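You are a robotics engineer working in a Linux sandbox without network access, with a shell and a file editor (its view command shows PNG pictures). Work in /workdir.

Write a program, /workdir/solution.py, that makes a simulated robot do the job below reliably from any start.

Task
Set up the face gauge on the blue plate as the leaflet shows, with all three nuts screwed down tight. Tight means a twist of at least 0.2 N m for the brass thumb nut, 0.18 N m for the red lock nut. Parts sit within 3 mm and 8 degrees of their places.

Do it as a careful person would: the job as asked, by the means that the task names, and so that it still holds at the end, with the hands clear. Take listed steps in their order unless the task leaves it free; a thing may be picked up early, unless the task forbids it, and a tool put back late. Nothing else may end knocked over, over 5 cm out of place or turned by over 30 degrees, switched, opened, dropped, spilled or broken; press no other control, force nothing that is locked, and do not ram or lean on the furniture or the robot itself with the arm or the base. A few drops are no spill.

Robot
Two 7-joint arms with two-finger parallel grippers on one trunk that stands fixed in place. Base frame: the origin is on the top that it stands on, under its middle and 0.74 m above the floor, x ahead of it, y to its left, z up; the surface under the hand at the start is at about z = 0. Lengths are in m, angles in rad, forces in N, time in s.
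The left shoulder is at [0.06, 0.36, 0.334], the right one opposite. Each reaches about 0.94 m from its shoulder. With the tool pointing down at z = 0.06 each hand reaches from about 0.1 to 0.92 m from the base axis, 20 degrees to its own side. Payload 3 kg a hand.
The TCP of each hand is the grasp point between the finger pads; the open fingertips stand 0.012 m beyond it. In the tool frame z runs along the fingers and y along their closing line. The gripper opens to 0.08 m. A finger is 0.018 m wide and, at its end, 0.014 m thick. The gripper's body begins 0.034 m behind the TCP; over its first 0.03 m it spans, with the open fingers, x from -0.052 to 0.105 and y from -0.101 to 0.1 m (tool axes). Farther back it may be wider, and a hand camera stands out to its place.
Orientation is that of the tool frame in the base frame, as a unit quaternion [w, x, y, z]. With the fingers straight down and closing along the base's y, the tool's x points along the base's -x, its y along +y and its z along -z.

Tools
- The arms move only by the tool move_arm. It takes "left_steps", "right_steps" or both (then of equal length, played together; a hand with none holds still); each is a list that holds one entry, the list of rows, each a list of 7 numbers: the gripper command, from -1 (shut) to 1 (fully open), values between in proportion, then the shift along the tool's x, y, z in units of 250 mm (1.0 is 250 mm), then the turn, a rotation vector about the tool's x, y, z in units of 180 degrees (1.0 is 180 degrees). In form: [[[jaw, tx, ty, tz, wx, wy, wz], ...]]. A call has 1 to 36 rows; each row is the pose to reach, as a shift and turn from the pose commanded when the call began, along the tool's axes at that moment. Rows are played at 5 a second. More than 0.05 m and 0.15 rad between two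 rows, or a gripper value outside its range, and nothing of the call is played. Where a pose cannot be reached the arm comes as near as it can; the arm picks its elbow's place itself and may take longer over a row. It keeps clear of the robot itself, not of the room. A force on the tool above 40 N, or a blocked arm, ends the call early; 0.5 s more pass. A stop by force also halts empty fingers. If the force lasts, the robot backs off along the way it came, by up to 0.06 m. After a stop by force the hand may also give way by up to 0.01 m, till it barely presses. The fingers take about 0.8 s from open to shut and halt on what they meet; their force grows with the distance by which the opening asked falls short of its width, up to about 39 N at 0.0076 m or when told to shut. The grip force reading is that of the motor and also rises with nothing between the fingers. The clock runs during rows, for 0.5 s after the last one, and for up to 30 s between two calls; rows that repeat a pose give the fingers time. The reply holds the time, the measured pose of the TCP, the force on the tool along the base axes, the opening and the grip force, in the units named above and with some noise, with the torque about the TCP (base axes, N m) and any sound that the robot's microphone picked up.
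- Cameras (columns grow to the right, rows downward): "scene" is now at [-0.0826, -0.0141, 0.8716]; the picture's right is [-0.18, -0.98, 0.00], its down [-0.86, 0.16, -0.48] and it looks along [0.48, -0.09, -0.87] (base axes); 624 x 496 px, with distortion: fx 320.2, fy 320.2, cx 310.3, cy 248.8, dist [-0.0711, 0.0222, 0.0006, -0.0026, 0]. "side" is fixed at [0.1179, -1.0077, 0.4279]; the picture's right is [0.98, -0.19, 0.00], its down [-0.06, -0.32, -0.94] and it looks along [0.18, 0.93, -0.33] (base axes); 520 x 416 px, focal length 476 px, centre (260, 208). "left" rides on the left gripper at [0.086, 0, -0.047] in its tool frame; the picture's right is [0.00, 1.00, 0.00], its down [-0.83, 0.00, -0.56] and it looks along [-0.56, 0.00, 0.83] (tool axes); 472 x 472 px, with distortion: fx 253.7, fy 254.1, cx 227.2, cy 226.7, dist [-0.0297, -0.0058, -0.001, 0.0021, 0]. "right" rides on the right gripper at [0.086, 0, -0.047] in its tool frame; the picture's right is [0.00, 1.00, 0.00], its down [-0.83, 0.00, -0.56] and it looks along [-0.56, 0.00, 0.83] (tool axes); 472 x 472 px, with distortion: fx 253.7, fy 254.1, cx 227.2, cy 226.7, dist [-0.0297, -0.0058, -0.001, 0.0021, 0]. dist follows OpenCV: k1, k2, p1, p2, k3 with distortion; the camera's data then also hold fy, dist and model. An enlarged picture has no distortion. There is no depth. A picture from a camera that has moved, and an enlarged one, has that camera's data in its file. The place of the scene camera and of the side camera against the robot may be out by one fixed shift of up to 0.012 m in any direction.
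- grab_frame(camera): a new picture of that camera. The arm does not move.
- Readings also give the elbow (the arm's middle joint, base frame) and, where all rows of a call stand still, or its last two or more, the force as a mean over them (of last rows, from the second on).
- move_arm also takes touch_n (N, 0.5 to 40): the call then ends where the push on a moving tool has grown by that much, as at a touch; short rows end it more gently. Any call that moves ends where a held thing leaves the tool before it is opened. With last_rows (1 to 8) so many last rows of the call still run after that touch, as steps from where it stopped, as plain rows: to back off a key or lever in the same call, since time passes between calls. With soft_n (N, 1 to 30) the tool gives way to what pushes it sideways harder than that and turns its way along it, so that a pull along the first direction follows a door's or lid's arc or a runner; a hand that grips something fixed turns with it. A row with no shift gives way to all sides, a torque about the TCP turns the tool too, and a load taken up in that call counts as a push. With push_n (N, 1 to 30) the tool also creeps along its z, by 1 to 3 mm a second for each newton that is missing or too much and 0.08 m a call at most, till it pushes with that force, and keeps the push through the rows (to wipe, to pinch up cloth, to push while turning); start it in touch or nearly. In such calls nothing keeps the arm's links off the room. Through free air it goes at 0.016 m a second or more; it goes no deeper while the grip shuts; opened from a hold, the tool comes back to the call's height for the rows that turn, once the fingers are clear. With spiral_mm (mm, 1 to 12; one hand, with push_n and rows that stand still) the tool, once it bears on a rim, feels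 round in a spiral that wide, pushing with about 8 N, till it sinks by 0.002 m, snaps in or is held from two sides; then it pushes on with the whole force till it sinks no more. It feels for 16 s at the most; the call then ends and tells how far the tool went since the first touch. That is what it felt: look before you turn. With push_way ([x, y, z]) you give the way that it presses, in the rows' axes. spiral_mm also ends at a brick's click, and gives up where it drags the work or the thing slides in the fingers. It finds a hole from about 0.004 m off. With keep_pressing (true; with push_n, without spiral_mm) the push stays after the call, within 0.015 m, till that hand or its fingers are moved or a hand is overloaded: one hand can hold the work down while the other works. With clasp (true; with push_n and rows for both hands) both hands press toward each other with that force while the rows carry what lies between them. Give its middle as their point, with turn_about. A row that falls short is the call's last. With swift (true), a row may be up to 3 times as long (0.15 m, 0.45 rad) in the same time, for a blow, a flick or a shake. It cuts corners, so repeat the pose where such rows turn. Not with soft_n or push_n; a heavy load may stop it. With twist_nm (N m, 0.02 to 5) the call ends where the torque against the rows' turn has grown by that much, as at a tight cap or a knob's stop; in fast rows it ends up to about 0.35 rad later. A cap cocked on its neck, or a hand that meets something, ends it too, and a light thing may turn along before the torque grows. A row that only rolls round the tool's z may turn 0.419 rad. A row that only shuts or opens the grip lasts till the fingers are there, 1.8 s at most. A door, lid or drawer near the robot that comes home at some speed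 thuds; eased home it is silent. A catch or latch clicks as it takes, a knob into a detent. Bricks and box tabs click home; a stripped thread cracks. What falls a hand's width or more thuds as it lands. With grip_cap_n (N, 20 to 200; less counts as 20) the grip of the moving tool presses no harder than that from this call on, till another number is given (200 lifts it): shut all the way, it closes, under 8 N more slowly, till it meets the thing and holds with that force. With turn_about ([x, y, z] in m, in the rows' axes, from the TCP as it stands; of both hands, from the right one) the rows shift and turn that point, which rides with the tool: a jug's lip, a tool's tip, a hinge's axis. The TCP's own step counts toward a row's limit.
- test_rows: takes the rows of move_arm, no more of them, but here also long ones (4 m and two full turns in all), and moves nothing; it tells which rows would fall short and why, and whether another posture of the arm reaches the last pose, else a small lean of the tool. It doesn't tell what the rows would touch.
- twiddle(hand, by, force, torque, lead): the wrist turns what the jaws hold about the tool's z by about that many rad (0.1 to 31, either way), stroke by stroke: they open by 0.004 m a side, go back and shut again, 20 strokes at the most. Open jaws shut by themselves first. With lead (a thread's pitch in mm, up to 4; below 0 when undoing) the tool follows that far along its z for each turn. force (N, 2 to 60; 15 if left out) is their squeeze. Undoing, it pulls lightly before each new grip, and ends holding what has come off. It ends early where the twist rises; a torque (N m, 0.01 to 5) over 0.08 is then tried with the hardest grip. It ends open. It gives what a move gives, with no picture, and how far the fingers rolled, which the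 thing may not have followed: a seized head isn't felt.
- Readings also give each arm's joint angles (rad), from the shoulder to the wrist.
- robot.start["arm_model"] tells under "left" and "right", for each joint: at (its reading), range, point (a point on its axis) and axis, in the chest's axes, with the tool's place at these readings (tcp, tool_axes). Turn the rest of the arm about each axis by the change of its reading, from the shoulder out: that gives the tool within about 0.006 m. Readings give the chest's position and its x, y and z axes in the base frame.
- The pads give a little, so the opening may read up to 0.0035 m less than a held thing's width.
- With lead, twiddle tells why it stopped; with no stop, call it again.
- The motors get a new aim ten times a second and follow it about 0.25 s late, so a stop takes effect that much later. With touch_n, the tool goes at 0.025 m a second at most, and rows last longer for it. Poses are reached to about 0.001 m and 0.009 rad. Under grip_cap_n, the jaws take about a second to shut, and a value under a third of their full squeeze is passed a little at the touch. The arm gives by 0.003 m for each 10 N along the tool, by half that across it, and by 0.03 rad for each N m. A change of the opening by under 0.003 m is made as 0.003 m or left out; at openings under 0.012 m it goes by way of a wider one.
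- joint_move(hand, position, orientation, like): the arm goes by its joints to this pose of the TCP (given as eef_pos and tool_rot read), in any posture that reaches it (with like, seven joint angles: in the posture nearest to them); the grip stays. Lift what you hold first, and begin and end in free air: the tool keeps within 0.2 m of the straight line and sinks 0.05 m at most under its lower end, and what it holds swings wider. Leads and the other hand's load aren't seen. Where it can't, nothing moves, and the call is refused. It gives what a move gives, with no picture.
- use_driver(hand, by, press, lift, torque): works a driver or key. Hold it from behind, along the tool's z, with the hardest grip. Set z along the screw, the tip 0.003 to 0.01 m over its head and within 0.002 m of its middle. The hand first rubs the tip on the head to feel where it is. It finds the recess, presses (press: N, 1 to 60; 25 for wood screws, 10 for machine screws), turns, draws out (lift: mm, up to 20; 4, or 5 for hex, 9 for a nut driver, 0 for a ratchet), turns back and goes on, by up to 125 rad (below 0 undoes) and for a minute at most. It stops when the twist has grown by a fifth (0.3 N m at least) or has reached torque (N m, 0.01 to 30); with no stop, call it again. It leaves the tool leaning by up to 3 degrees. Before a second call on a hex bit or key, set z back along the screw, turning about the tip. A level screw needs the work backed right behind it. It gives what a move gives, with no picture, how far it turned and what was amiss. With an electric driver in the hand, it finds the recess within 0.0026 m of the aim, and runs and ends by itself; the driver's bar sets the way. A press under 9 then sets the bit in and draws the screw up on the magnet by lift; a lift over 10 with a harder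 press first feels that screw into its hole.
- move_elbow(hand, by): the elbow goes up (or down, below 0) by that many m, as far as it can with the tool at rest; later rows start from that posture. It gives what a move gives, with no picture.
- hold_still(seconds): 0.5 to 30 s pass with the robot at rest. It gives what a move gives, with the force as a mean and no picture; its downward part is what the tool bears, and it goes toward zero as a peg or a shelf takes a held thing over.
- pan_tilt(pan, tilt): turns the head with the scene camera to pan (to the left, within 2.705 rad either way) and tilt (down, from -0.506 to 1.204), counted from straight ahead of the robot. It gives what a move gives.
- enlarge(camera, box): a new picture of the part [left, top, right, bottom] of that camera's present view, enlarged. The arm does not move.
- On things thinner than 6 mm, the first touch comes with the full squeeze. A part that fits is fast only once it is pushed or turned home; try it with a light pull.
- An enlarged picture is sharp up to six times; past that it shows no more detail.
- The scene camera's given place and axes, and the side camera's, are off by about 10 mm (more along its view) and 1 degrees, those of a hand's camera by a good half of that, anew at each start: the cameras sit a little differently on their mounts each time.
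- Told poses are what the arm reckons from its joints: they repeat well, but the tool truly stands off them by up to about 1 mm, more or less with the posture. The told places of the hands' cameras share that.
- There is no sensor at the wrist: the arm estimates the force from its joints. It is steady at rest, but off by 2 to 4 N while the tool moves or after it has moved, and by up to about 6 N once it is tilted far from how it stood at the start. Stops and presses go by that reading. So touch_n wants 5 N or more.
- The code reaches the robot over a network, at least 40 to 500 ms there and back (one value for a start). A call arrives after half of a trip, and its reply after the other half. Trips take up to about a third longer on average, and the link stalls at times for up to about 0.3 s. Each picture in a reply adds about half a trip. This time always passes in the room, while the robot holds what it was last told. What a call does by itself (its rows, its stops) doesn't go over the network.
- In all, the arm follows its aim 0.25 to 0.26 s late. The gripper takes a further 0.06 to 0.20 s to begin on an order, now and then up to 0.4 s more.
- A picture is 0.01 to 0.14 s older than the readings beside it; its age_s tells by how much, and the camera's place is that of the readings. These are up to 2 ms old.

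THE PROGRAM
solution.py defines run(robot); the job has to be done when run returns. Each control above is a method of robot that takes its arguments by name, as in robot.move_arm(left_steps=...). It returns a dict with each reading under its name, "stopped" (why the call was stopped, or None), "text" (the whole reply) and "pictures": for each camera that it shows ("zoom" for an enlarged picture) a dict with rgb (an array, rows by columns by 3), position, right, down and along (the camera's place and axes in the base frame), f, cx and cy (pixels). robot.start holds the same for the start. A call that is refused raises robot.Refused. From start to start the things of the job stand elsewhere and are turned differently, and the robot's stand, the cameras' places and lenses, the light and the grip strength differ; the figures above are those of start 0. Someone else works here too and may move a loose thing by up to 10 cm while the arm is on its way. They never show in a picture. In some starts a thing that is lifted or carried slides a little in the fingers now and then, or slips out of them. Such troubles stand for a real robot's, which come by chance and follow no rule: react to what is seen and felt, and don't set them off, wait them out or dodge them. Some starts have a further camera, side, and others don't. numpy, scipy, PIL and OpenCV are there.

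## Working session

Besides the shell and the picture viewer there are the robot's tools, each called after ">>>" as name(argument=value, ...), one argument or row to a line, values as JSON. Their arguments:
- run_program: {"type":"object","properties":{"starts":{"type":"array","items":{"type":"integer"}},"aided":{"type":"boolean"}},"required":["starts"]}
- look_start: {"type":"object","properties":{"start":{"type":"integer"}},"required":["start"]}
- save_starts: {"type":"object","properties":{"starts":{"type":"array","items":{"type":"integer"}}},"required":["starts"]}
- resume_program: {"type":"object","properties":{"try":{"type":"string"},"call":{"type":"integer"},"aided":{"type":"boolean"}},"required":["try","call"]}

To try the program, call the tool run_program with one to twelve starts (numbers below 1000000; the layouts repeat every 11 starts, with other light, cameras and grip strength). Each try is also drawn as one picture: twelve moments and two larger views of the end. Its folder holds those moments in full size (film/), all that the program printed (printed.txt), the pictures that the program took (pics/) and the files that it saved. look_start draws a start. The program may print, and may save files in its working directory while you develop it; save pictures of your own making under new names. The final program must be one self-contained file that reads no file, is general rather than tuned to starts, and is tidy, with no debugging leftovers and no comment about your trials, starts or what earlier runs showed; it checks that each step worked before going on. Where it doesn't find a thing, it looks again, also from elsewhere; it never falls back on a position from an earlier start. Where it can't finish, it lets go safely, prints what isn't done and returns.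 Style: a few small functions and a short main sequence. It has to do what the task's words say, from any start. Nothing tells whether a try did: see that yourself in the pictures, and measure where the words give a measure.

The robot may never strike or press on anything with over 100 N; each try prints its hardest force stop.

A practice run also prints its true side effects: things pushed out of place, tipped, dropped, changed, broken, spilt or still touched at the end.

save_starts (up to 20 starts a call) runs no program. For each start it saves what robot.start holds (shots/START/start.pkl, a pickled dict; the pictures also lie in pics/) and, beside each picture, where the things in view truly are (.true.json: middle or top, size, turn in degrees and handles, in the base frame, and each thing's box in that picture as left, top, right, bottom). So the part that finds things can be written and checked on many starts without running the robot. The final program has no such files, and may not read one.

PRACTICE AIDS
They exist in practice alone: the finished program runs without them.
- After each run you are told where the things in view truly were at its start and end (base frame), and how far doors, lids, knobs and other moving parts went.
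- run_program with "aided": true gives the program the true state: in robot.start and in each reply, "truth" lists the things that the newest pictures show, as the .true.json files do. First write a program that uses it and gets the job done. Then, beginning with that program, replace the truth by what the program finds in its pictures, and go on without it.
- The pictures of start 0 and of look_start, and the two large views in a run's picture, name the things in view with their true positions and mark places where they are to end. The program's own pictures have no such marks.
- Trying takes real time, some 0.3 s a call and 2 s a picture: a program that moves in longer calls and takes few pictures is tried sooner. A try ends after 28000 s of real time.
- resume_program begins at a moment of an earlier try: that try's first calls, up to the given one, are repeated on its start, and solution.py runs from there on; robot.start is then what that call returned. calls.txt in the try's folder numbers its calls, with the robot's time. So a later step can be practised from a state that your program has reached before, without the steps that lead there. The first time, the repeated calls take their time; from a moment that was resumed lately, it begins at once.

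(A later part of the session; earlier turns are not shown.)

```bash
cd /workdir && cat src/30_vision.py src/35_finding.py
```

```text
# ---------------------------------------------------------------- pictures and edge matching

class View:
    """One undistorted picture with the pose of its camera."""

    def __init__(self, camera, picture, mount):
        self.camera, self.rgb = camera, np.asarray(picture["rgb"])
        self.f, self.centre = picture["f"], np.array([picture["cx"], picture["cy"]])
        axes = Rotation.from_matrix(np.c_[picture["right"], picture["down"], picture["along"]]).as_matrix()
        self.told = pose(picture["position"], axes)
        self.pose = self.told @ mount
        self.size = np.array(self.rgb.shape[1::-1])
        self.covers, self.balls = [], []

    def slopes(self):
        """Gradients of the three colours over their local level: across the columns, then down the rows."""
        sharp, level = (cv2.GaussianBlur(self.rgb.astype(np.float32), (0, 0), blur) for blur in (0.9, 6))
        return [cv2.Sobel(sharp, -1, *order, scale=1 / 8) / (level + 25) for order in ((1, 0), (0, 1))]

    def reduced(self, factor):
        """The same picture with fewer pixels."""
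        small = copy.copy(self)
        if factor < 0.9:
            vars(small).pop("slopes", None)
            small.rgb = cv2.resize(self.rgb, None, fx=factor, fy=factor, interpolation=cv2.INTER_AREA)
            small.f, small.centre = self.f * factor, (self.centre + 0.5) * factor - 0.5
            small.size = np.array(small.rgb.shape[1::-1])
        return small

    def within(self, frame):
        """The same picture, with its poses given in that frame."""
        local = copy.copy(self)
        local.pose, local.covers = inverse(frame) @ self.pose, [(shape, inverse(frame) @ T) for shape, T in self.covers]
        return local

    def project(self, points):
        local = apply(inverse(self.pose), points)
        return self.centre + self.f * local[..., :2] / np.maximum(local[..., 2:], 1e-3)

    def rays(self, pixels):
        flat = (np.asarray(pixels, float) - self.centre) / self.f
        return unit(np.concatenate([flat, np.ones_like(flat[..., :1])], -1) @ self.pose[:3, :3].T)

    def on_level(self, pixels, z):
        rays = self.rays(pixels)
        return self.pose[:3, 3] + rays * (z - self.pose[2, 3]) / rays[..., 2:]

    def scale(self, point):
        """Pixels per metre at a point."""
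        return self.f / max(1e-3, (point - self.pose[:3, 3]) @ self.pose[:3, 2])

    def inside(self, pixels, border=2):
        return ((pixels > border) & (pixels < self.size - 1 - border)).all(-1)

    def edges(self, shape, T, covers=()):
        """The model's edges that show: points in space, pixels and unit normals in the picture."""
        index = shape.outline(apply(inverse(T), self.pose[:3, 3]))
        points = apply(T, shape.points[index])
        pixels = self.project(points)
        run = self.project(points + 0.1 * MM * shape.tangents[index] @ T[:3, :3].T) - pixels
        keep = self.inside(pixels) & (np.linalg.norm(run, axis=1) > 0.02 * MM * self.scale(T[:3, 3]))
        keep[keep] = unhidden(points[keep], self.pose[:3, 3], [*self.covers, *covers])
        return points[keep], pixels[keep], unit(run[keep] @ [[0, 1], [-1, 0]])

    def contrast(self, pixels, normals):
        """Strength of an edge with these normals at these pixels (rows: normals, columns: samples)."""
        u, v = np.moveaxis(pixels.astype(np.float32), -1, 0)
        gx, gy = (cv2.remap(slope, u, v, cv2.INTER_LINEAR) for slope in self.slopes)
        nx, ny = normals[:, None, None, 0], normals[:, None, None, 1]
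        across, aside = np.linalg.norm(gx * nx + gy * ny, axis=-1), np.linalg.norm(gy * nx - gx * ny, axis=-1)
        return np.maximum(across - aside, 0)

    def match(self, shape, T, reach, covers=()):
        """For each model edge point, the picture's edge within reach pixels of it.

        Gives the points, the picture normals, the offsets along them and the weights."""
        points, pixels, normals = self.edges(shape, T, covers)
        if len(points) < 4:
            return points[:0], normals[:0], np.zeros(0), np.zeros(0)
        steps = np.arange(-math.ceil(reach) - 1, math.ceil(reach) + 1.01, 0.5 if reach < 4 else 1.0)
        power = self.contrast(pixels[:, None] + steps[:, None] * normals[:, None], normals)
        before, here, after = power[:, :-2], power[:, 1:-1], power[:, 2:]
        merit = saturate(here) * ((here >= before) & (here > after)) * np.exp(-(steps[1:-1] / reach) ** 2)
        row, best = np.arange(len(points)), merit.argmax(1)
        bend = (before - 2 * here + after)[row, best]
        offset = steps[1 + best] + (steps[1] - steps[0]) * np.clip((after - before)[row, best] / (-2 * bend + 1e-9), -0.5, 0.5)
        return points, normals, offset, saturate(here[row, best]) * (merit[row, best] > 0)

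    def sensitivity(self, points, normals, origin):
        """Pixels moved along the normals for a nudge of the points about origin."""
        local = apply(inverse(self.pose), points)
        depth = local[:, 2:]
        push = np.c_[normals, -(normals * local[:, :2]).sum(1, keepdims=True) / depth] * self.f / depth
        push = push @ self.pose[:3, :3].T
        return np.c_[push, np.cross(points - origin, push)]


def unhidden(points, eye, covers):
    """Which points none of the (shape, pose) pairs hides from the eye."""
    clear, rays = np.ones(len(points), bool), unit(points - eye)
    for shape, T in covers:
        near = np.flatnonzero(np.linalg.norm(np.cross(apply(T, shape.middle) - eye, rays), axis=1) < shape.radius)
        if len(near):
            back = inverse(T)
            clear[near] &= ~shape.blocks(apply(back, points[near]), apply(back, eye))
    return clear


def saturate(power):
    return power ** 2 / (power ** 2 + 0.025 ** 2)


FREE = np.array([0.02, 0.02, 0.02, 0.3, 0.3, 0.3])


def fit(views, shape, T, slack=FREE, reaches=(10, 7, 5, 4, 3, 2, 2), covers=()):
    """The pose near T at which the model's edges lie on those of the pictures.

    slack tells how far each of the six parts of a nudge may be expected to go."""
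    start = T
    for reach in reaches:
        stiffness = np.diag(1 / np.square(slack))
        normal, pull = stiffness.copy(), stiffness @ change(T, start)
        for view in views:
            points, normals, offsets, weights = view.match(shape, T, reach, covers)
            rows = view.sensitivity(points, normals, T[:3, 3])
            weights = weights / (1 + (offsets / (0.5 * reach)) ** 2) / (2 * reach)
            normal += rows.T @ (rows * weights[:, None])
            pull += rows.T @ (offsets * weights)
        T = nudge(T, np.linalg.solve(normal, pull))
    return T


def support(views, shape, T, covers=(), reach=2.0):
    """The share of the model's edges that the pictures bear out."""
    found = [weights * np.exp(-(offsets / reach) ** 2)
             for _, _, offsets, weights in (view.match(shape, T, reach, covers) for view in views)]
    found = np.concatenate(found)
    return found.sum() / (len(found) + 5)


UPRIGHT = np.array([0.02, 0.02, 0.0003, 0.002, 0.002, 0.3])
PLATE_MARKS = np.array([(x, y, 0) for x in (-0.04, 0.09) for y in (-0.08, 0.08)])


def sight_plate(view, guess):
    """The plate's pose as one picture has it, from a guess that may be out by centimetres."""
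    tries = []
    for dx, dy in itertools.product((0, -0.008, 0.008), repeat=2):
        T = fit([view], PLATE, shift(dx, dy) @ guess, UPRIGHT + 0.005, (14, 12, 10, 7, 5))
        T = fit([view], PLATE, T, reaches=(5, 4, 3, 2, 2))
        tries.append((support([view], PLATE, T), T))
        if tries[-1][0] > 0.55:
            break
    return max(tries, key=lambda entry: entry[0])


def solve_mounts(sightings, plate):
    """The plate's pose and the cameras' mounts that best agree with (view, plate pose seen) pairs."""
    cameras = sorted({view.camera for view, _ in sightings})
    seen = [apply(inverse(view.pose) @ T, PLATE_MARKS) for view, T in sightings]

    def unpack(x):
        return nudge(plate, x[:6]), {name: nudge(np.eye(4), step) for name, step in zip(cameras, x[6:].reshape(-1, 6))}

    def errors(x):
        T, mounts = unpack(x)
        misses = [apply(view.told @ mounts[view.camera], marks) - apply(T, PLATE_MARKS)
                  for (view, _), marks in zip(sightings, seen)]
        priors = x[6:].reshape(-1, 6) / [0.005, 0.005, 0.005, 0.01, 0.01, 0.01]
        return np.r_[np.ravel(misses) / (0.5 * MM), priors.ravel(), (T[2, 3] - PLATE_TOP) / (0.3 * MM), T[:2, 2] / 0.001]

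    result = least_squares(errors, np.zeros(6 + 6 * len(cameras)), x_scale=0.01, loss="soft_l1")
    log("mounts", (result.x[6:].reshape(-1, 6) / [MM, MM, MM, DEG, DEG, DEG]).round(2), "rms", result.fun[:12 * len(seen)].std() * 0.5)  # DEBUG
    return unpack(result.x)


# ---------------------------------------------------------------- finding things

BENCH = np.array([(-0.09, -0.45, 0), (0.2, -0.58, 0), (0.66, -0.58, 0), (0.66, 0.58, 0), (0.2, 0.58, 0), (-0.09, 0.45, 0)])
RESTING = np.array([0.02, 0.02, 0.0001, 0.001, 0.001, 0.3])
LEANING = np.array([0.02, 0.02, 0.003, 0.2, 0.2, 0.3])
BINS, BORDER = 8, 100


def ramp(value, zero, one):
    return np.clip((value - zero) / (one - zero), 0, 1)


def paints(rgb):
    """For each paint, how far each pixel has it; colours are judged against the table's."""
    red, green, blue = np.moveaxis(np.log(cv2.GaussianBlur(rgb.astype(np.float32), (0, 0), 1.0) + 8), -1, 0)
    warmth, light = red - blue, (red + green + blue) / 3
    table = (warmth > 0.08) & (warmth < 0.7) & (light > 3.7)
    if table.mean() < 0.02:
        table[:] = True
    warmth, light = warmth - np.median(warmth[table]), light - np.median(light[table])
    table = (table & (np.abs(warmth) < 0.1)).astype(np.float32)
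    light = light - cv2.blur(light * table, (121, 121)) / (cv2.blur(table, (121, 121)) + 0.1)
    cool = ramp(warmth, -0.07, -0.16)
    plain = cool * ramp(warmth, -0.8, -0.6)
    return {"blue": ramp(warmth, -0.7, -0.9), "red": ramp(red - green, 0.6, 0.9), "cool": cool,
            "brass": ramp(warmth, 0.3, 0.5) * ramp(red - green, 0.7, 0.5),
            "silver": np.maximum(plain * ramp(light, -0.55, -0.25), ramp(light, 0.08, 0.22) * ramp(warmth, 0.2, 0.05)),
            "grey": plain * ramp(light, -0.2, -0.4), "black": ramp(light, -0.6, -1.1) * ramp(warmth, 0.05, -0.1) * ramp(warmth, -1, -0.7)}


def on_bench(point):
    return cv2.pointPolygonTest(BENCH[:, :2].astype(np.float32), point[:2].tolist(), False) >= 0


def fill(mask, pixels, value):
    cv2.fillConvexPoly(mask, cv2.convexHull(np.clip(pixels, -1e4, 1e4).round().astype(np.int32)), value)


class Finder:
    """Searches one picture for things by their paint and outline, leaving out what is already accounted for."""

    def __init__(self, view, known=(), balls=()):
        scale = view.scale(view.on_level(view.size / 2, 0.02))
        self.sharp, self.view = view.reduced(4500 / scale), view.reduced(1400 / scale)
        view = self.view
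        self.paints, self.known, self.close = paints(view.rgb), [], scale > 3000
        # In a coarse picture, the usual way of lying is given the benefit of the doubt.
        self.doubt = 0.01 if self.close else 0.05
        self.open = np.zeros(view.rgb.shape[:2], np.uint8)
        ahead = (BENCH - view.pose[:3, 3]) @ view.pose[:3, 2] > 0.02
        fill(self.open, view.project(BENCH) if ahead.all() else box_corners([np.array([(0, 0), view.size])])[0], 1)
        self.open[:3] = self.open[-3:] = self.open[:, :3] = self.open[:, -3:] = 0
        for centre, radius in balls:
            if (centre - view.pose[:3, 3]) @ view.pose[:3, 2] > radius:
                cv2.circle(self.open, view.project(centre).round().astype(int), int(1.2 * radius * view.scale(centre)), 0, -1)
        self.padded = np.zeros((BINS, *np.add(self.open.shape, 2 * BORDER)), np.float32)
        self.strength = self.padded[:, BORDER:-BORDER, BORDER:-BORDER]
        gx, gy = view.slopes
        for i, a in enumerate(np.arange(BINS) * math.pi / BINS):
            c, s = math.cos(a), math.sin(a)
            across, aside = (np.sqrt(np.square(slope).sum(-1)) for slope in (gx * c + gy * s, gy * c - gx * s))
            self.strength[i] = cv2.dilate(saturate(np.maximum(across - aside, 0)), np.ones((3, 3))) * self.open
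        self.paints["mirror"] = np.square(self.strength.max(0))
        for shape, T in known:
            self.account_for(shape, T)

    def account_for(self, shape, T):
        """Takes a thing out of the search, but for its plain faces, before which other things may show."""
        taken = np.zeros_like(self.open)
        for i, corners in enumerate(apply(T, solid) for solid in shape.solids):
            if ((corners - self.view.pose[:3, 3]) @ self.view.pose[:3, 2]).min() > 0.01 and (i or shape is not PLATE):
                fill(taken, self.view.project(corners), 1)
                if shape is RACK:
                    fill(taken, self.view.project(corners[corners[:, 2] > 0.01]), 0)
        self.open &= 1 - cv2.dilate(taken, np.ones((25, 25) if shape is FOOT else (5, 5)))
        taken *= shape not in (RACK, STAND)
        for pixel in self.view.edges(shape, T, self.known)[1].round().astype(int):
            cv2.circle(taken, pixel, 3, 1, -1)
        self.strength[:, taken > 0] *= 0.2
        self.known.append((shape, T))

    def spots(self, kind):
        """The pixels at which a kind's paint stands out, the clearest first."""
        size = 1300 * {"dial": 0.007, "rack": 0.045, "ring": 0.014}.get(kind.name, 0.3 * kind.shape.radius)
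        paint = self.paints[kind.paint] * self.open
        thickness = cv2.GaussianBlur(paint, (0, 0), size) - cv2.blur(paint, (int(7 * size),) * 2)
        while thickness.max() > 0.05:
            spot = np.array(cv2.minMaxLoc(thickness)[3])
            cv2.circle(thickness, spot, int(2.5 * size), 0, -1)
            yield spot

    def samples(self, shape, T, covers=()):
        """Indices into the edge strengths for some points of a model's outline: direction, row and column."""
        _, pixels, normals = self.view.edges(shape, T, covers)
        stride = len(pixels) // 120 + 1
        bins = np.round(np.arctan2(normals[::stride, 1], normals[::stride, 0]) * BINS / math.pi).astype(int) % BINS
        return bins, *pixels[::stride, ::-1].round().astype(int).T

    def slide(self, shape, T, spot, margin):
        """Score and pose of the best match as a model slides to all the places where it covers a pixel, give or take a margin."""
        middle = apply(T, shape.middle)
        T = shift(*self.view.on_level(spot, middle[2]) - middle) @ T
        bins, v, u = self.samples(shape, T)
        if len(bins) < 8:
            return 0.0, T
        grow, step = round(margin * self.view.scale(T[:3, 3])), 1 + int(shape.radius > 0.02)
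        low, high = (np.clip(spot - edge([u, v], 1) + way * grow, -BORDER, BORDER) for edge, way in ((np.max, -1), (np.min, 1)))
        windows = sliding_window_view(self.padded, np.maximum(high - low, 0)[::-1] + 1, (1, 2))[..., ::step, ::step]
        scores = windows[bins, v + BORDER + low[1], u + BORDER + low[0]].sum(0) / (len(bins) + 12)
        _, score, _, offset = cv2.minMaxLoc(scores)
        return score, shift(*np.subtract(*self.view.on_level([spot + low + step * np.array(offset), spot], middle[2]))) @ T

    def levels(self, spot):
        """The heights that a thing seen at this pixel may rest on."""
        point = self.view.on_level(spot, PLATE_TOP)
        raised = any(shape in (PLATE, RACK) and shape.blocks(apply(inverse(T), [point - MM * Z]), Z)[0] for shape, T in self.known)
        return (0.0, PLATE_TOP) if raised else (0.0,)

    def candidates(self, kind, spot, margin=2 * MM):
        """Scored poses of a thing of this kind that shows at that pixel, give or take a margin."""
        rough = [(score, (level, rank), T) for level, (rank, up) in itertools.product(self.levels(spot), enumerate(kind.ups))
                 for score, T in (self.slide(kind.shape, kind.lying(up, yaw, level), spot, margin) for yaw in kind.yaws(up))]
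        rough.sort(key=lambda entry: -entry[0])
        firsts = {side: i for i, (_, side, _) in reversed(list(enumerate(rough)))}
        return [option for i in {*firsts.values(), 1, 2} if i < len(rough) and rough[i][0] > max(0.3, 0.7 * rough[0][0])
                for option in self.polished(kind, rough[i][2], self.doubt * sum(np.sign(rough[i][1]))) if self.has_room(kind, option[1])]

    def polished(self, kind, T, doubt):
        """Scored poses close to T: at rest on its level, and leaning if there is something to lean on."""
        options = [(self.fitted(kind.shape, T, RESTING), doubt)]
        if clearance(kind.shape, options[0][0], self.known) < 5 * MM:
            options.append((self.fitted(kind.shape, options[0][0], LEANING), 0.04 + doubt))
        return [(self.score(kind, T) - doubt, T) for T, doubt in options]

    def has_room(self, kind, T):
        return clearance(kind.shape, T, self.known) > -4 * MM

    def fitted(self, shape, T, slack):
        T = fit([self.view], shape, T, slack, (5, 4, 3, 3, 2, 2), self.known)
        if not self.close:
            return fit([self.sharp], shape, T, slack, (4, 3, 2, 2), self.known) if self.sharp.f > self.view.f else T
        fits = [fit([self.sharp], shape, pose(step) @ T, slack, (6, 4, 3, 2, 2), self.known) for step in (0 * Z, *circle(2, 0, sides=4))]
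        return max(fits, key=lambda T: support([self.sharp], shape, T, self.known, 1.5))

    def score(self, kind, T):
        """How well a thing at T agrees with edges not yet accounted for, with the very edges, and with the paint."""
        fresh = self.strength[self.samples(kind.shape, T, self.known)]
        marks = fresh.sum() / (len(fresh) + 12), support([self.sharp], kind.shape, T, self.known, 1.5), -self.spill(kind, T)
        return np.dot(marks, (0.3, 0.7, 0.1) if self.close else (0.5, 0.5, 0.3))

    def spill(self, kind, T):
        """The share of a thing's paint, in and round its outline, that lies outside of it."""
        outlines = [self.view.project(apply(T, corners)) for corners in kind.shape.solids]
        low = np.clip(np.vstack(outlines).min(0).astype(int) - 10, 0, self.view.size - 1)
        high = np.clip(np.vstack(outlines).max(0).astype(int) + 10, low + 1, self.view.size)
        window = np.s_[low[1]:high[1], low[0]:high[0]]
        paint, mask = self.paints[kind.paint][window], np.zeros(self.open[window].shape, np.uint8)
        for outline in outlines:
            fill(mask, outline - low, 1)
        inner, outer = (cv2.dilate(mask, np.ones((size, size))) for size in (3, 15))
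        return 1 - (paint * inner).sum() / ((paint * (inner | outer & self.open[window])).sum() + 1)

    def best(self, kind, T):
        """Score and pose of the best match close to T."""
        return max(self.polished(kind, T, 0), key=lambda option: option[0])

    def options(self, kind, count):
        """Scored poses of things of a kind, from spot after spot till so many good ones have turned up."""
        options, good = [], []
        for spot in itertools.islice(self.spots(kind), 4 if kind.paint == "grey" else 16 + 4 * count):
            for score, T in self.candidates(kind, spot):
                middle = apply(T, kind.shape.middle)
                options += [(score, kind, T)] * on_bench(middle)
                if score > 0.65 and all(np.linalg.norm(middle - other) > kind.shape.radius for other in good):
                    good.append(middle)
            if len(good) >= count:
                break
        return options

    def find(self, wanted, least):
        """Things as (kind, pose), up to the wanted number of each kind; where kinds compete for a spot, the best match has it."""
        options = [option for kind, count in wanted.items() for option in self.options(kind, count) if option[0] > least]
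        found = []
        for score, kind, T in sorted(options, key=lambda option: -option[0]):
            if sum(kind is other for other, _ in found) < wanted[kind] and self.has_room(kind, T) and self.score(kind, T) > least:
                found.append((kind, T))
                self.account_for(kind.shape, T)
                log("found", kind.name, score, apply(T, kind.shape.middle), "up", T[2, :3].round(2))  # DEBUG
        return found


def find_plate(view):
    """The plate's pose from its blue top and its holes, or None."""
    count, labels, stats, _ = cv2.connectedComponentsWithStats((paints(view.rgb)["blue"] > 0.5).astype(np.uint8))
    if count < 2:
        return None
    points = view.on_level(np.argwhere(labels == 1 + stats[1:, cv2.CC_STAT_AREA].argmax())[::7, ::-1], PLATE_TOP)
    middle, _, yaw = cv2.minAreaRect(points[:, :2].astype(np.float32))
    guesses = [shift(*middle, PLATE_TOP) @ turn((yaw + 90 * i) * DEG * Z) @ shift(x=-PLATE.middle[0]) for i in range(4)]
    score, T = max((sight_plate(view, guess) for guess in guesses), key=lambda entry: entry[0])
    log("plate", score, T[:3, 3])  # DEBUG
    return T if score > 0.4 else None


def find_leaflet(view):
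    """The leaflet's pose: where its pale face best stands out from the table."""
    pale = cv2.blur(paints(view.rgb)["cool"], (9, 9))
    edge = np.linspace(-0.2, 0.2, 21)
    inner = np.array([(0.005, y, 0.01) for y in edge] + [(0.5 * z, y, z) for y in (-0.2, 0.2) for z in (0.02, 0.04, 0.06, 0.08)])
    outer = np.array([(-0.012, y, 0) for y in edge] + [(0.5 * z, y, z) for y in (-0.225, 0.225) for z in (0.02, 0.04, 0.06, 0.08)])
    places = np.array(list(itertools.product(np.arange(0.35, 0.66, 0.006), np.arange(-0.4, 0.4, 0.01), [0])))
    best = []
    for yaw in np.arange(-30, 31, 1.5) * DEG:
        pixels = view.project(places[:, None] + apply(turn(yaw * Z), np.vstack([inner, outer]))).astype(np.float32)
        seen = cv2.remap(pale, pixels[..., 0], pixels[..., 1], cv2.INTER_NEAREST)
        scores = seen[:, :len(inner)].mean(1) - seen[:, len(inner):].mean(1)
        best.append((scores.max(), shift(*places[scores.argmax()]) @ turn(yaw * Z)))
    score, T = max(best, key=lambda entry: entry[0])
    log("leaflet", score, T[:3, 3], heading(T) / DEG)  # DEBUG
    return fit([view], LEAFLET, T, RESTING) if score > 0.3 else None
```

```bash
cd /workdir && cat src/40_arms.py src/50_world.py
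```

```text
# ---------------------------------------------------------------- kinematics

# The right arm in modified Denavit-Hartenberg form (a, d, sign of the twist); the left is its mirror image.
LINKS = ((0, 0.333, 0), (0, 0, -1), (0, 0.316, 1), (0.0825, 0, 1), (-0.0825, 0.384, -1), (0, 0, 1), (0.088, 0, 1))
JOINT_SIGN = np.array([1, 1, 1, -1, 1, -1, 1])
JOINT_ZERO = np.array([0, 0, 0, 0, 0, math.pi, math.pi / 4])
FLANGE_TO_TOOL = shift(z=0.207) @ turn(135 * DEG * Z)
# Balls that cover the links: link, centre in its frame, radius.
BALLS = np.array([
    (0, 0, 0, -.19, .06), (0, 0, 0, -.13, .06), (0, 0, -.03, -.07, .06), (0, 0, -.06, 0, .06),
    (1, 0, 0, .06, .06), (1, 0, 0, 0, .06), (1, 0, -.07, .03, .06), (1, 0, -.13, 0, .06), (1, 0, -.19, 0, .06),
    (2, 0, 0, -.06, .06), (2, .04, .02, -.03, .06), (2, .0825, .055, 0, .058),
    (3, 0, 0, .055, .058), (3, 0, 0, 0, .058), (3, -.04, .04, .02, .058), (3, -.0825, .1, 0, .058),
    (4, 0, 0, -.22, .058), (4, 0, .05, -.18, .045), (4, 0, .08, -.13, .035), (4, 0, .085, -.07, .035),
    (4, 0, .075, 0, .055), (5, 0, 0, 0, .052), (5, .045, 0, 0, .05), (5, .088, .035, 0, .047),
    (5, .088, -.01, 0, .05), (6, 0, 0, .07, .048)])
BALL_LINK, BALL_RADIUS = BALLS[:, 0].astype(int), BALLS[:, 4]
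# Balls that cover a hand, for keeping the two arms apart: centre in the tool frame, radius.
HAND_BALLS = np.array([(0, y, z, r) for y in (-.07, -.025, .025, .07) for z, r in ((-.06, .036), (-.105, .042))]
                      + [(.09, 0, -.056, .022), (.055, 0, -.08, .02), (-.04, 0, -.06, .028), (0, 0, -.008, .022)])


def link_frames(joints):
    """Frames of the seven links and the tool, on the foot of a right arm, for rows of joint readings."""
    angles = np.atleast_2d(joints) * JOINT_SIGN + JOINT_ZERO
    frames, T = [], np.eye(4)
    for theta, (a, d, twist) in zip(angles.T, LINKS):
        spin = np.tile(np.eye(4), (len(theta), 1, 1))
        spin[:, :3, :3] = spins(theta)
        T = T @ (shift(x=a) @ turn(twist * math.pi / 2 * X) @ shift(z=d)) @ spin
        frames.append(T)
    return np.stack(frames + [T @ FLANGE_TO_TOOL], 1)


def spins(angles):
    c, s, zero = np.cos(angles), np.sin(angles), np.zeros_like(angles)
    return np.stack([c, -s, zero, s, c, zero, zero, zero, zero + 1], -1).reshape(-1, 3, 3)


def solve_joints(T, rolls):
    """Joint readings (rows) that put the tool of a right arm at T, for these readings of the last joint."""
    quarter = turn(math.pi / 2 * X)[:3, :3]
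    flange, q7 = T @ inverse(FLANGE_TO_TOOL), rolls + JOINT_ZERO[6]
    R6 = flange[:3, :3] @ spins(-q7) @ quarter.T
    v = np.einsum("nji,nj->ni", R6, 0.333 * Z - flange[:3, 3] + 0.088 * R6[:, :, 0])
    upper, fore = math.hypot(0.316, 0.0825), math.hypot(0.384, 0.0825)
    with np.errstate(invalid="ignore"):
        q4 = np.arccos((upper ** 2 + fore ** 2 - (v * v).sum(1)) / (2 * upper * fore))
        q4 += math.atan2(0.316, 0.0825) + math.atan2(0.384, 0.0825) - 2 * math.pi
        side = np.sign(0.0825 - 0.0825 * np.cos(q4) - 0.316 * np.sin(q4))
        span = np.arccos((0.0825 * np.sin(q4) - 0.316 * np.cos(q4) - 0.384) / np.hypot(v[:, 0], v[:, 1]))
    rows = []
    for bend in (1, -1):
        q6 = (np.arctan2(v[:, 0], v[:, 1]) + bend * span) % (2 * math.pi)
        q5 = np.arctan2(side * v[:, 2], side * (v[:, 0] * np.cos(q6) - v[:, 1] * np.sin(q6)))
        R3 = R6 @ spins(-q6) @ quarter.T @ spins(-q5) @ quarter @ spins(-q4) @ quarter.T
        for lean in (1, -1):
            rows.append(np.c_[np.arctan2(lean * R3[:, 1, 2], lean * R3[:, 0, 2]), lean * np.arccos(R3[:, 2, 2].clip(-1, 1)),
                              np.arctan2(lean * R3[:, 2, 1], -lean * R3[:, 2, 0]), q4, q5, q6, q7])
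    rows = np.vstack(rows)
    return (rows[np.isfinite(rows).all(1)] - JOINT_ZERO) * JOINT_SIGN


def box_distance(points, boxes):
    """The least distance from any of the points to each box; zero or less inside."""
    if not len(points):
        return np.ones(len(boxes))
    points, boxes = points.astype(np.float32).T[:, None], boxes.astype(np.float32).T[..., None]
    beyond = np.maximum(boxes[:, 0] - points, points - boxes[:, 1])
    outside = np.square(np.maximum(beyond, 0)).sum(0)
    return (np.sqrt(outside) + np.minimum(beyond.max(0), 0)).min(1)


def box_corners(boxes):
    return np.array([list(itertools.product(*box.T)) for box in boxes])


# ---------------------------------------------------------------- the arms

DOWN = turn(math.pi * Y)
LENS_AXIS = unit(np.array([-0.562, 0, 0.827]))
LENS = pose((0.0857, 0, -0.0473), np.c_[Y, np.cross(LENS_AXIS, Y), LENS_AXIS])
WIDE_OPEN, SHUT = 0.08, 0.0
# Where an idle arm waits: out to its side, or up high when the other has work before its foot.
PARKED, RAISED = np.array([(-1.15, -0.35, 0, 2.2, 0, 1.29, -0.4), (0.2, -0.6, 0, 1.55, 0, 1.6, 0)])


class Arm:
    """One arm with its hand and camera: what it can reach, and its plain moves."""

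    def __init__(self, robot, name):
        self.robot, self.name = robot, name
        model = robot.start["arm_model"][name]
        self.side = 1 if name == "left" else -1
        self.mirror = np.diag([1, -self.side, 1, 1])
        self.foot = shift(*np.add(robot.start["chest position"], model["point"][0]) - 0.333 * Z)
        self.limits = np.array(model["range"])
        self.mount, self.load, self.span, self.jaws = np.eye(4), None, 0.0, WIDE_OPEN
        self.read(robot.start)

    def read(self, reply):
        w, *xyz = reply[f"{self.name}_tool_rot"]
        self.tool = pose(reply[f"{self.name}_eef_pos"], Rotation.from_quat([*xyz, w]).as_matrix())
        self.joints = np.array(reply[f"{self.name}_joint angles"])
        self.width = reply[f"{self.name}_width"]
        self.force = np.array(reply[f"{self.name}_contact_force"])
        self.reply = reply
        if self.load and not self.span - 4.2 * MM < self.width < self.span + 2.5 * MM:
            thing, self.load = self.load, None
            raise Lost(thing, self.tool[:3, 3], f"the {thing.kind.name} is not in the fingers")
        return reply

    def frames(self, joints):
        return self.foot @ self.mirror @ link_frames(joints) @ self.mirror

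    def balls(self, joints):
        """Centres of the balls that cover the links and the hand, for rows of joint readings."""
        frames = self.frames(joints)
        local = np.c_[np.vstack([BALLS[:, 1:4] @ self.mirror[:3, :3], HAND_BALLS[:, :3]]), np.ones(len(ALL_RADII))]
        return np.einsum("nbij,bj->nbi", frames[:, ALL_LINKS, :3], local)

    def is_at(self, joints):
        return np.abs(self.joints - joints).max() < 0.3

    def aside(self, point):
        """The posture in which this arm leaves the most room for the other to work at a point."""
        x, y, _ = point - self.foot[:3, 3]
        return RAISED if math.hypot(x, y) < 0.3 and -self.side * y < 1.8 * x else PARKED

    def slack(self, joints):
        """How far each joint is from the ends of its range."""
        return np.minimum(joints - self.limits[:, 0], self.limits[:, 1] - joints)

    def postures(self, T, rolls=np.linspace(-3.58, 2.02, 113)):
        joints = solve_joints(self.mirror @ inverse(self.foot) @ T @ self.mirror, rolls)
        return joints[self.slack(joints).min(1) > 0.02]

    def strain(self, joints):
        """How awkward postures are: near the ends of the joints, or with the elbow and forearm rolled."""
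        cramped = np.square(np.maximum(0.35 - self.slack(joints), 0)).sum(-1)
        return 20 * cramped + np.square(joints) @ [0.05, 0, 0.3, 0, 0.3, 0, 0]

    def follow(self, joints, T):
        """The posture at T that the arm comes to from a posture close by, or None."""
        options = self.postures(T, joints[6] + np.linspace(-0.55, 0.55, 113))
        steps = np.linalg.norm(options - joints, axis=1)
        return options[steps.argmin()] if len(options) and steps.min() < 0.9 else None

    def rows(self, targets, jaws=None, pace=0.03, hold=1):
        """Rows of move_arm that take the tool through the targets in straight lines."""
        grip = float(np.clip((self.jaws if jaws is None else jaws) / 0.04 - 1, -1, 1))
        rows, last = [], np.zeros(6)
        for T in targets:
            goal = change(np.eye(4), inverse(self.tool) @ T)
            count = max(1, math.ceil(max(np.linalg.norm((goal - last)[:3]) / pace, np.linalg.norm((goal - last)[3:]) / 0.12)))
            rows += [last + (goal - last) * (i + 1) / count for i in range(count)]
            last = goal
        return [[grip, *(row[:3] / 0.25).tolist(), *(row[3:] / math.pi).tolist()] for row in rows + [last] * hold]

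    def play(self, rows, **options):
        return self.read(self.robot.move_arm(**{f"{self.name}_steps": [rows]}, **options))

    def move(self, *targets, pace=0.03, hold=1, **options):
        """Moves in straight lines; tells whether the arm got through unstopped."""
        return not self.play(self.rows(targets, pace=pace, hold=hold), **options)["stopped"]

    def can_move(self, *targets):
        return "every row" in self.robot.test_rows(**{f"{self.name}_steps": [self.rows(targets, hold=0)]})["text"]

    def slide(self, step, **options):
        """Shifts the tool without any turn, which the joints follow more finely."""
        return self.move(pose(step) @ self.tool, **options)

    def settle(self, T, point=(0, 0, 0)):
        """Shifts the tool till a point of its frame is where the pose T would have it."""
        for _ in range(4):
            miss = apply(T, point) - apply(self.tool, point)
            if np.linalg.norm(miss) < 0.35 * MM:
                return
            self.slide(0.8 * miss)

    def set_jaws(self, opening, **options):
        self.jaws = opening
        self.play(self.rows([self.tool]), **options)

    def jump(self, joints):
        """Goes by the joints to a posture; tells whether the robot took the order and got there."""
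        T = self.frames(joints)[0, -1]
        *xyz, w = Rotation.from_matrix(T[:3, :3]).as_quat().tolist()
        try:
            self.read(self.robot.joint_move(hand=self.name, position=T[:3, 3].tolist(), orientation=[w, *xyz],
                                            like=joints.tolist()))
        except self.robot.Refused as refusal:
            log(self.name, "refused", str(refusal)[:30], self.joints.round(2), joints.round(2))  # DEBUG
            return False
        if gap(self.tool, T)[0] > 0.003 or self.reply["stopped"] or np.abs(self.joints - joints).max() > 0.15: log(self.name, "jump short", self.reply["stopped"], (change(T, self.tool) / [MM, MM, MM, DEG, DEG, DEG]).round(1), joints.round(2), self.joints.round(2), brief(self.reply))  # DEBUG
        return gap(self.tool, T)[0] < 0.01

    def look(self, points, border=0.01):
        """An enlarged picture of these points by the hand's camera."""
        self.read(self.robot.hold_still(seconds=0.5))
        lens = {**self.robot.start["pictures"][self.name], **camera_data(self.tool @ LENS)}
        box = frame_box(View(self.name, lens, self.mount), points, border)
        picture = self.robot.enlarge(camera=self.name, box=box)["pictures"]["zoom"]
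        # The camera's axes are told with more digits than the tool's, so the tool's turn is taken from them.
        self.tool[:3, :3] = View(self.name, picture, self.mount).told[:3, :3] @ LENS[:3, :3].T
        view = View(self.name, {**picture, **camera_data(self.tool @ LENS)}, self.mount)
        view.tool, view.covers = self.tool.copy(), [(fingers(round(self.width, 4)), self.tool.copy())]
        record(view)  # DEBUG
        return view


ALL_LINKS = np.r_[BALL_LINK, np.full(len(HAND_BALLS), 7)]
ALL_RADII = np.r_[BALL_RADIUS, HAND_BALLS[:, 3]]


@functools.lru_cache(maxsize=64)
def hand_corners(opening):
    return box_corners(hand_boxes(opening + 4 * MM)).reshape(-1, 3)


@functools.lru_cache(maxsize=64)
def fingers(opening):
    """The two fingers as a shape that hides things from the hand's camera."""
    grown = hand_boxes(opening)[:6] + np.array([[-0.5, 0, -0.5], [0.5, 0, 0.5]]) * MM
    return Shape(list(box_corners(grown)), step=0.02, spacing=0.02)


def camera_data(T):
    return dict(position=T[:3, 3], right=T[:3, 0], down=T[:3, 1], along=T[:3, 2])


def frame_box(view, points, border):
    """The box of a whole picture that shows these points with a border round them."""
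    points = np.reshape(points, (-1, 3))
    pixels = view.project(points)
    low, high = pixels.min(0), pixels.max(0)
    share = np.clip(((high - low + 2 * border * view.scale(points.mean(0))) / view.size).max(), 1 / 6, 1)
    corner = np.clip((low + high - share * view.size) / 2, 0, (1 - share) * view.size)
    return [int(edge) for edge in np.r_[corner, corner + share * view.size]]


# ---------------------------------------------------------------- keeping clear

class Obstacles:
    """The table, clouds of points on all that stands on it and on what the robot guards, and the balls of the other arm."""

    def __init__(self, solids, other=None):
        self.points, self.other = np.vstack([apply(T, shape.cloud) for shape, T in solids]), other
        guarded = np.vstack([apply(T, GUARDED[shape].cloud) for shape, T in solids if shape in GUARDED])
        self.clouds = [(cKDTree(self.points), 0.0), (cKDTree(guarded), GUARD)]

    def box_gaps(self, T, boxes, hand=True):
        """How near each of some boxes in the frame T comes to the table, to a thing and, for a hand, to the guard."""
        gaps = T[2, 3] + np.minimum(boxes[:, 0] * T[2, :3], boxes[:, 1] * T[2, :3]).sum(1)
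        gaps[:2] += hand * 1.5 * MM
        middle, half = (boxes.max((0, 1)) + boxes.min((0, 1))) / 2, np.ptp(boxes, axis=(0, 1)) / 2
        for tree, guard in self.clouds[:1 + hand]:
            near = tree.query_ball_point(apply(T, middle), np.linalg.norm(half) + guard + 0.015, return_sorted=False)
            near = apply(inverse(T), tree.data[near])
            gaps = np.minimum(gaps, box_distance(near[(np.abs(near - middle) < half + guard + 0.03).all(1)], boxes) - guard)
        return gaps

    def hand_gaps(self, arm, T):
        """The gaps round each part of an arm's hand at T, and round its load."""
        gaps = self.box_gaps(T, hand_boxes(max(arm.width, arm.jaws)))
        return np.r_[gaps, self.box_gaps(T @ arm.load.in_hand, arm.load.shape.boxes, hand=False)] if arm.load else gaps

    def arm_gaps(self, arm, joints, hands=True):
        """How near the arm comes to things, to the guard, to itself and to the other arm, for rows of postures."""
        balls, outer = arm.balls(joints), (ALL_LINKS >= 2) & (ALL_LINKS < 7)
        gaps = [(np.minimum(tree.query(balls[:, outer], distance_upper_bound=0.16)[0] - guard, balls[:, outer, 2]) - ALL_RADII[outer]).min(1)
                for tree, guard in self.clouds]
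        gaps.append(np.minimum(ball_gaps(balls, ALL_LINKS >= 5, balls, ALL_LINKS < 2),
                               ball_gaps(balls, ALL_LINKS == 4, balls, ALL_LINKS < 2) + GUARD / 2))
        if self.other is not None:
            gaps.append(ball_gaps(balls, ALL_LINKS < 7 + hands, self.other[None], ALL_LINKS == 7))
            gaps.append(ball_gaps(balls, ALL_LINKS <= 7, self.other[None], ALL_LINKS < 7))
        return np.transpose(gaps)

    def path_clear(self, arm, start, end):
        """Whether arm, hand and load keep clear on the straight way between two postures."""
        span = np.abs(end - start).max()
        shares = np.linspace(0, 1, int(span / 0.06) + 3)[:, None]
        joints = start + shares * (end - start)
        tools = arm.frames(joints)[:, -1]
        if bow(tools) > 0.18 or tools[:, 2, 3].min() < tools[[0, -1], 2, 3].min() - 0.04:
            return False

        def needed(at_start, margin):
            """Close to its two ends the way may be narrow, and at first as narrow as it is."""
            leaving = np.minimum(at_start - MM, 2 * MM) + 0.08 * span * shares
            return np.minimum(leaving, np.minimum(margin, 2 * MM + 0.08 * span * (1 - shares)))

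        gaps = self.arm_gaps(arm, joints)
        if (gaps < needed(gaps[0], 0.015)).any():
            return False
        least = needed(self.hand_gaps(arm, tools[0]), 0.025)
        return all((self.hand_gaps(arm, tools[i]) > least[i]).all() for i in np.argsort(np.abs(shares[:, 0] - 0.5)))

    def posture(self, arm, *poses, hands=True, near=None):
        """Cost and first posture of the easiest clear way through tool poses that follow each other closely."""
        options = arm.postures(poses[-1])
        if not len(options):
            return None
        gaps = self.arm_gaps(arm, options, hands).min(1)
        costs = arm.strain(options) + 400 * np.square(np.maximum(0.06 - gaps, 0))
        if near is not None:
            costs += 0.1 * np.square(options - near).sum(1)
        for i in [i for i in np.argsort(costs) if gaps[i] > 0.005][:32:4]:
            joints = options[i]
            for T in poses[-2::-1]:
                joints = arm.follow(joints, T)
                if joints is None or self.arm_gaps(arm, joints, hands).min() < 0.005:
                    break
            else:
                return costs[i], joints
        return None


def ball_gaps(balls, chosen, others, others_chosen):
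    """For rows of balls, the least gap beyond the guard's between those chosen from two sets."""
    spans = np.linalg.norm(balls[:, chosen, None] - others[:, None, others_chosen], axis=-1)
    return (spans - ALL_RADII[chosen, None] - ALL_RADII[others_chosen]).min((1, 2)) - GUARD


def bow(tools):
    """How far a run of tool poses strays from the straight line between its ends."""
    return np.linalg.norm(tools[:, :3, 3] - np.linspace(tools[0, :3, 3], tools[-1, :3, 3], len(tools)), axis=1).max()


def waypoints(arm, obstacles, goal):
    """Postures that may help on the way to a goal: above its two ends and between them, and out in the open."""
    between = [arm.joints + share * (goal - arm.joints) for share in (0, 0.35, 0.65, 1)]
    wishes = [(shift(z=lift) @ arm.frames(joints)[0, -1], joints) for joints in between for lift in (0.05, 0.12, 0.22)]
    wishes += [(shift(x, arm.side * y, 0.36) @ turn(-arm.side * yaw * Z) @ DOWN, None)
               for x, y, yaw in itertools.product((0.3, 0.42), (0.1, 0.4), (0, 100 * DEG))]
    return [found[1] for found in (obstacles.posture(arm, T, near=near) for T, near in wishes) if found]


def detours(arm, obstacles, goal):
    """Clear postures scattered round the two ends of a way and its middle."""
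    centres = arm.joints + np.repeat((0, 0, 0.5, 1), 50)[:, None] * (goal - arm.joints)
    joints = RANDOM.permutation(centres + RANDOM.normal(size=centres.shape) * RANDOM.uniform(0.05, 0.5, (len(centres), 1)))
    joints = joints[(arm.slack(joints).min(1) > 0.1) & (obstacles.arm_gaps(arm, joints).min(1) > 0.015)]
    clear = (posture for posture in joints if obstacles.hand_gaps(arm, arm.frames(posture)[0, -1]).min() > 0.02)
    return list(itertools.islice(clear, 24))


def shortest_chain(arm, obstacles, nodes, refused):
    """The shortest clear chain of postures from the first of the nodes to the last, or None."""
    steps = np.array(nodes) - np.array(nodes)[:, None]
    lengths, passed = np.linalg.norm(steps, axis=-1) + 0.5, set()
    for posture in refused:
        lengths[0, unit(steps[0]) @ unit(posture - nodes[0]) > 0.9] = np.inf
    for _ in range(250):
        total, before = dijkstra(lengths, indices=0, return_predecessors=True)
        if not np.isfinite(total[-1]):
            break
        chain = [len(nodes) - 1]
        while chain[0]:
            chain.insert(0, before[chain[0]])
        for leg in zip(chain, chain[1:]):
            if leg not in passed and not obstacles.path_clear(arm, nodes[leg[0]], nodes[leg[1]]):
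                lengths[leg] = np.inf
                break
            passed.add(leg)
        else:
            return [nodes[i] for i in chain[1:]]
    return None


def route(arm, obstacles, goal, refused):
    """A clear chain of postures to the goal that does not set out toward one that the robot has refused; or None."""
    if min(obstacles.arm_gaps(arm, goal).min(), obstacles.hand_gaps(arm, arm.frames(goal)[0, -1]).min()) < 2 * MM:
        return None
    chain = shortest_chain(arm, obstacles, [arm.joints, goal], refused)
    helps = [] if chain else waypoints(arm, obstacles, goal)
    for attempt in range(3):
        if not chain:
            more = detours(arm, obstacles, goal) if attempt else []
            chain = shortest_chain(arm, obstacles, [arm.joints, *helps, *more, goal], refused)
    return chain


def stages(arm, goal):
    """The postures by which to go to a goal; a load is carried in stages so short that each is nearly straight."""
    count = math.ceil(math.sqrt(bow(arm.frames(np.linspace(arm.joints, goal, 13))[:, -1]) / 0.028)) if arm.load else 1
    return np.linspace(arm.joints, goal, max(count, 1) + 1)[1:]


def travel(arm, obstacles, goal):
    """Takes the arm through free air to a posture; tells whether it got there."""
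    refused = []
    for _ in range(10):
        chain = route(arm, obstacles, goal, refused)
        if chain is None:
            log(arm.name, "no route", arm.joints, goal)  # DEBUG
            return False
        for joints in chain:
            if not all(arm.jump(stage) for stage in stages(arm, joints)):
                refused.append(joints)
                break
            refused = []
        else:
            return True
    return False
```

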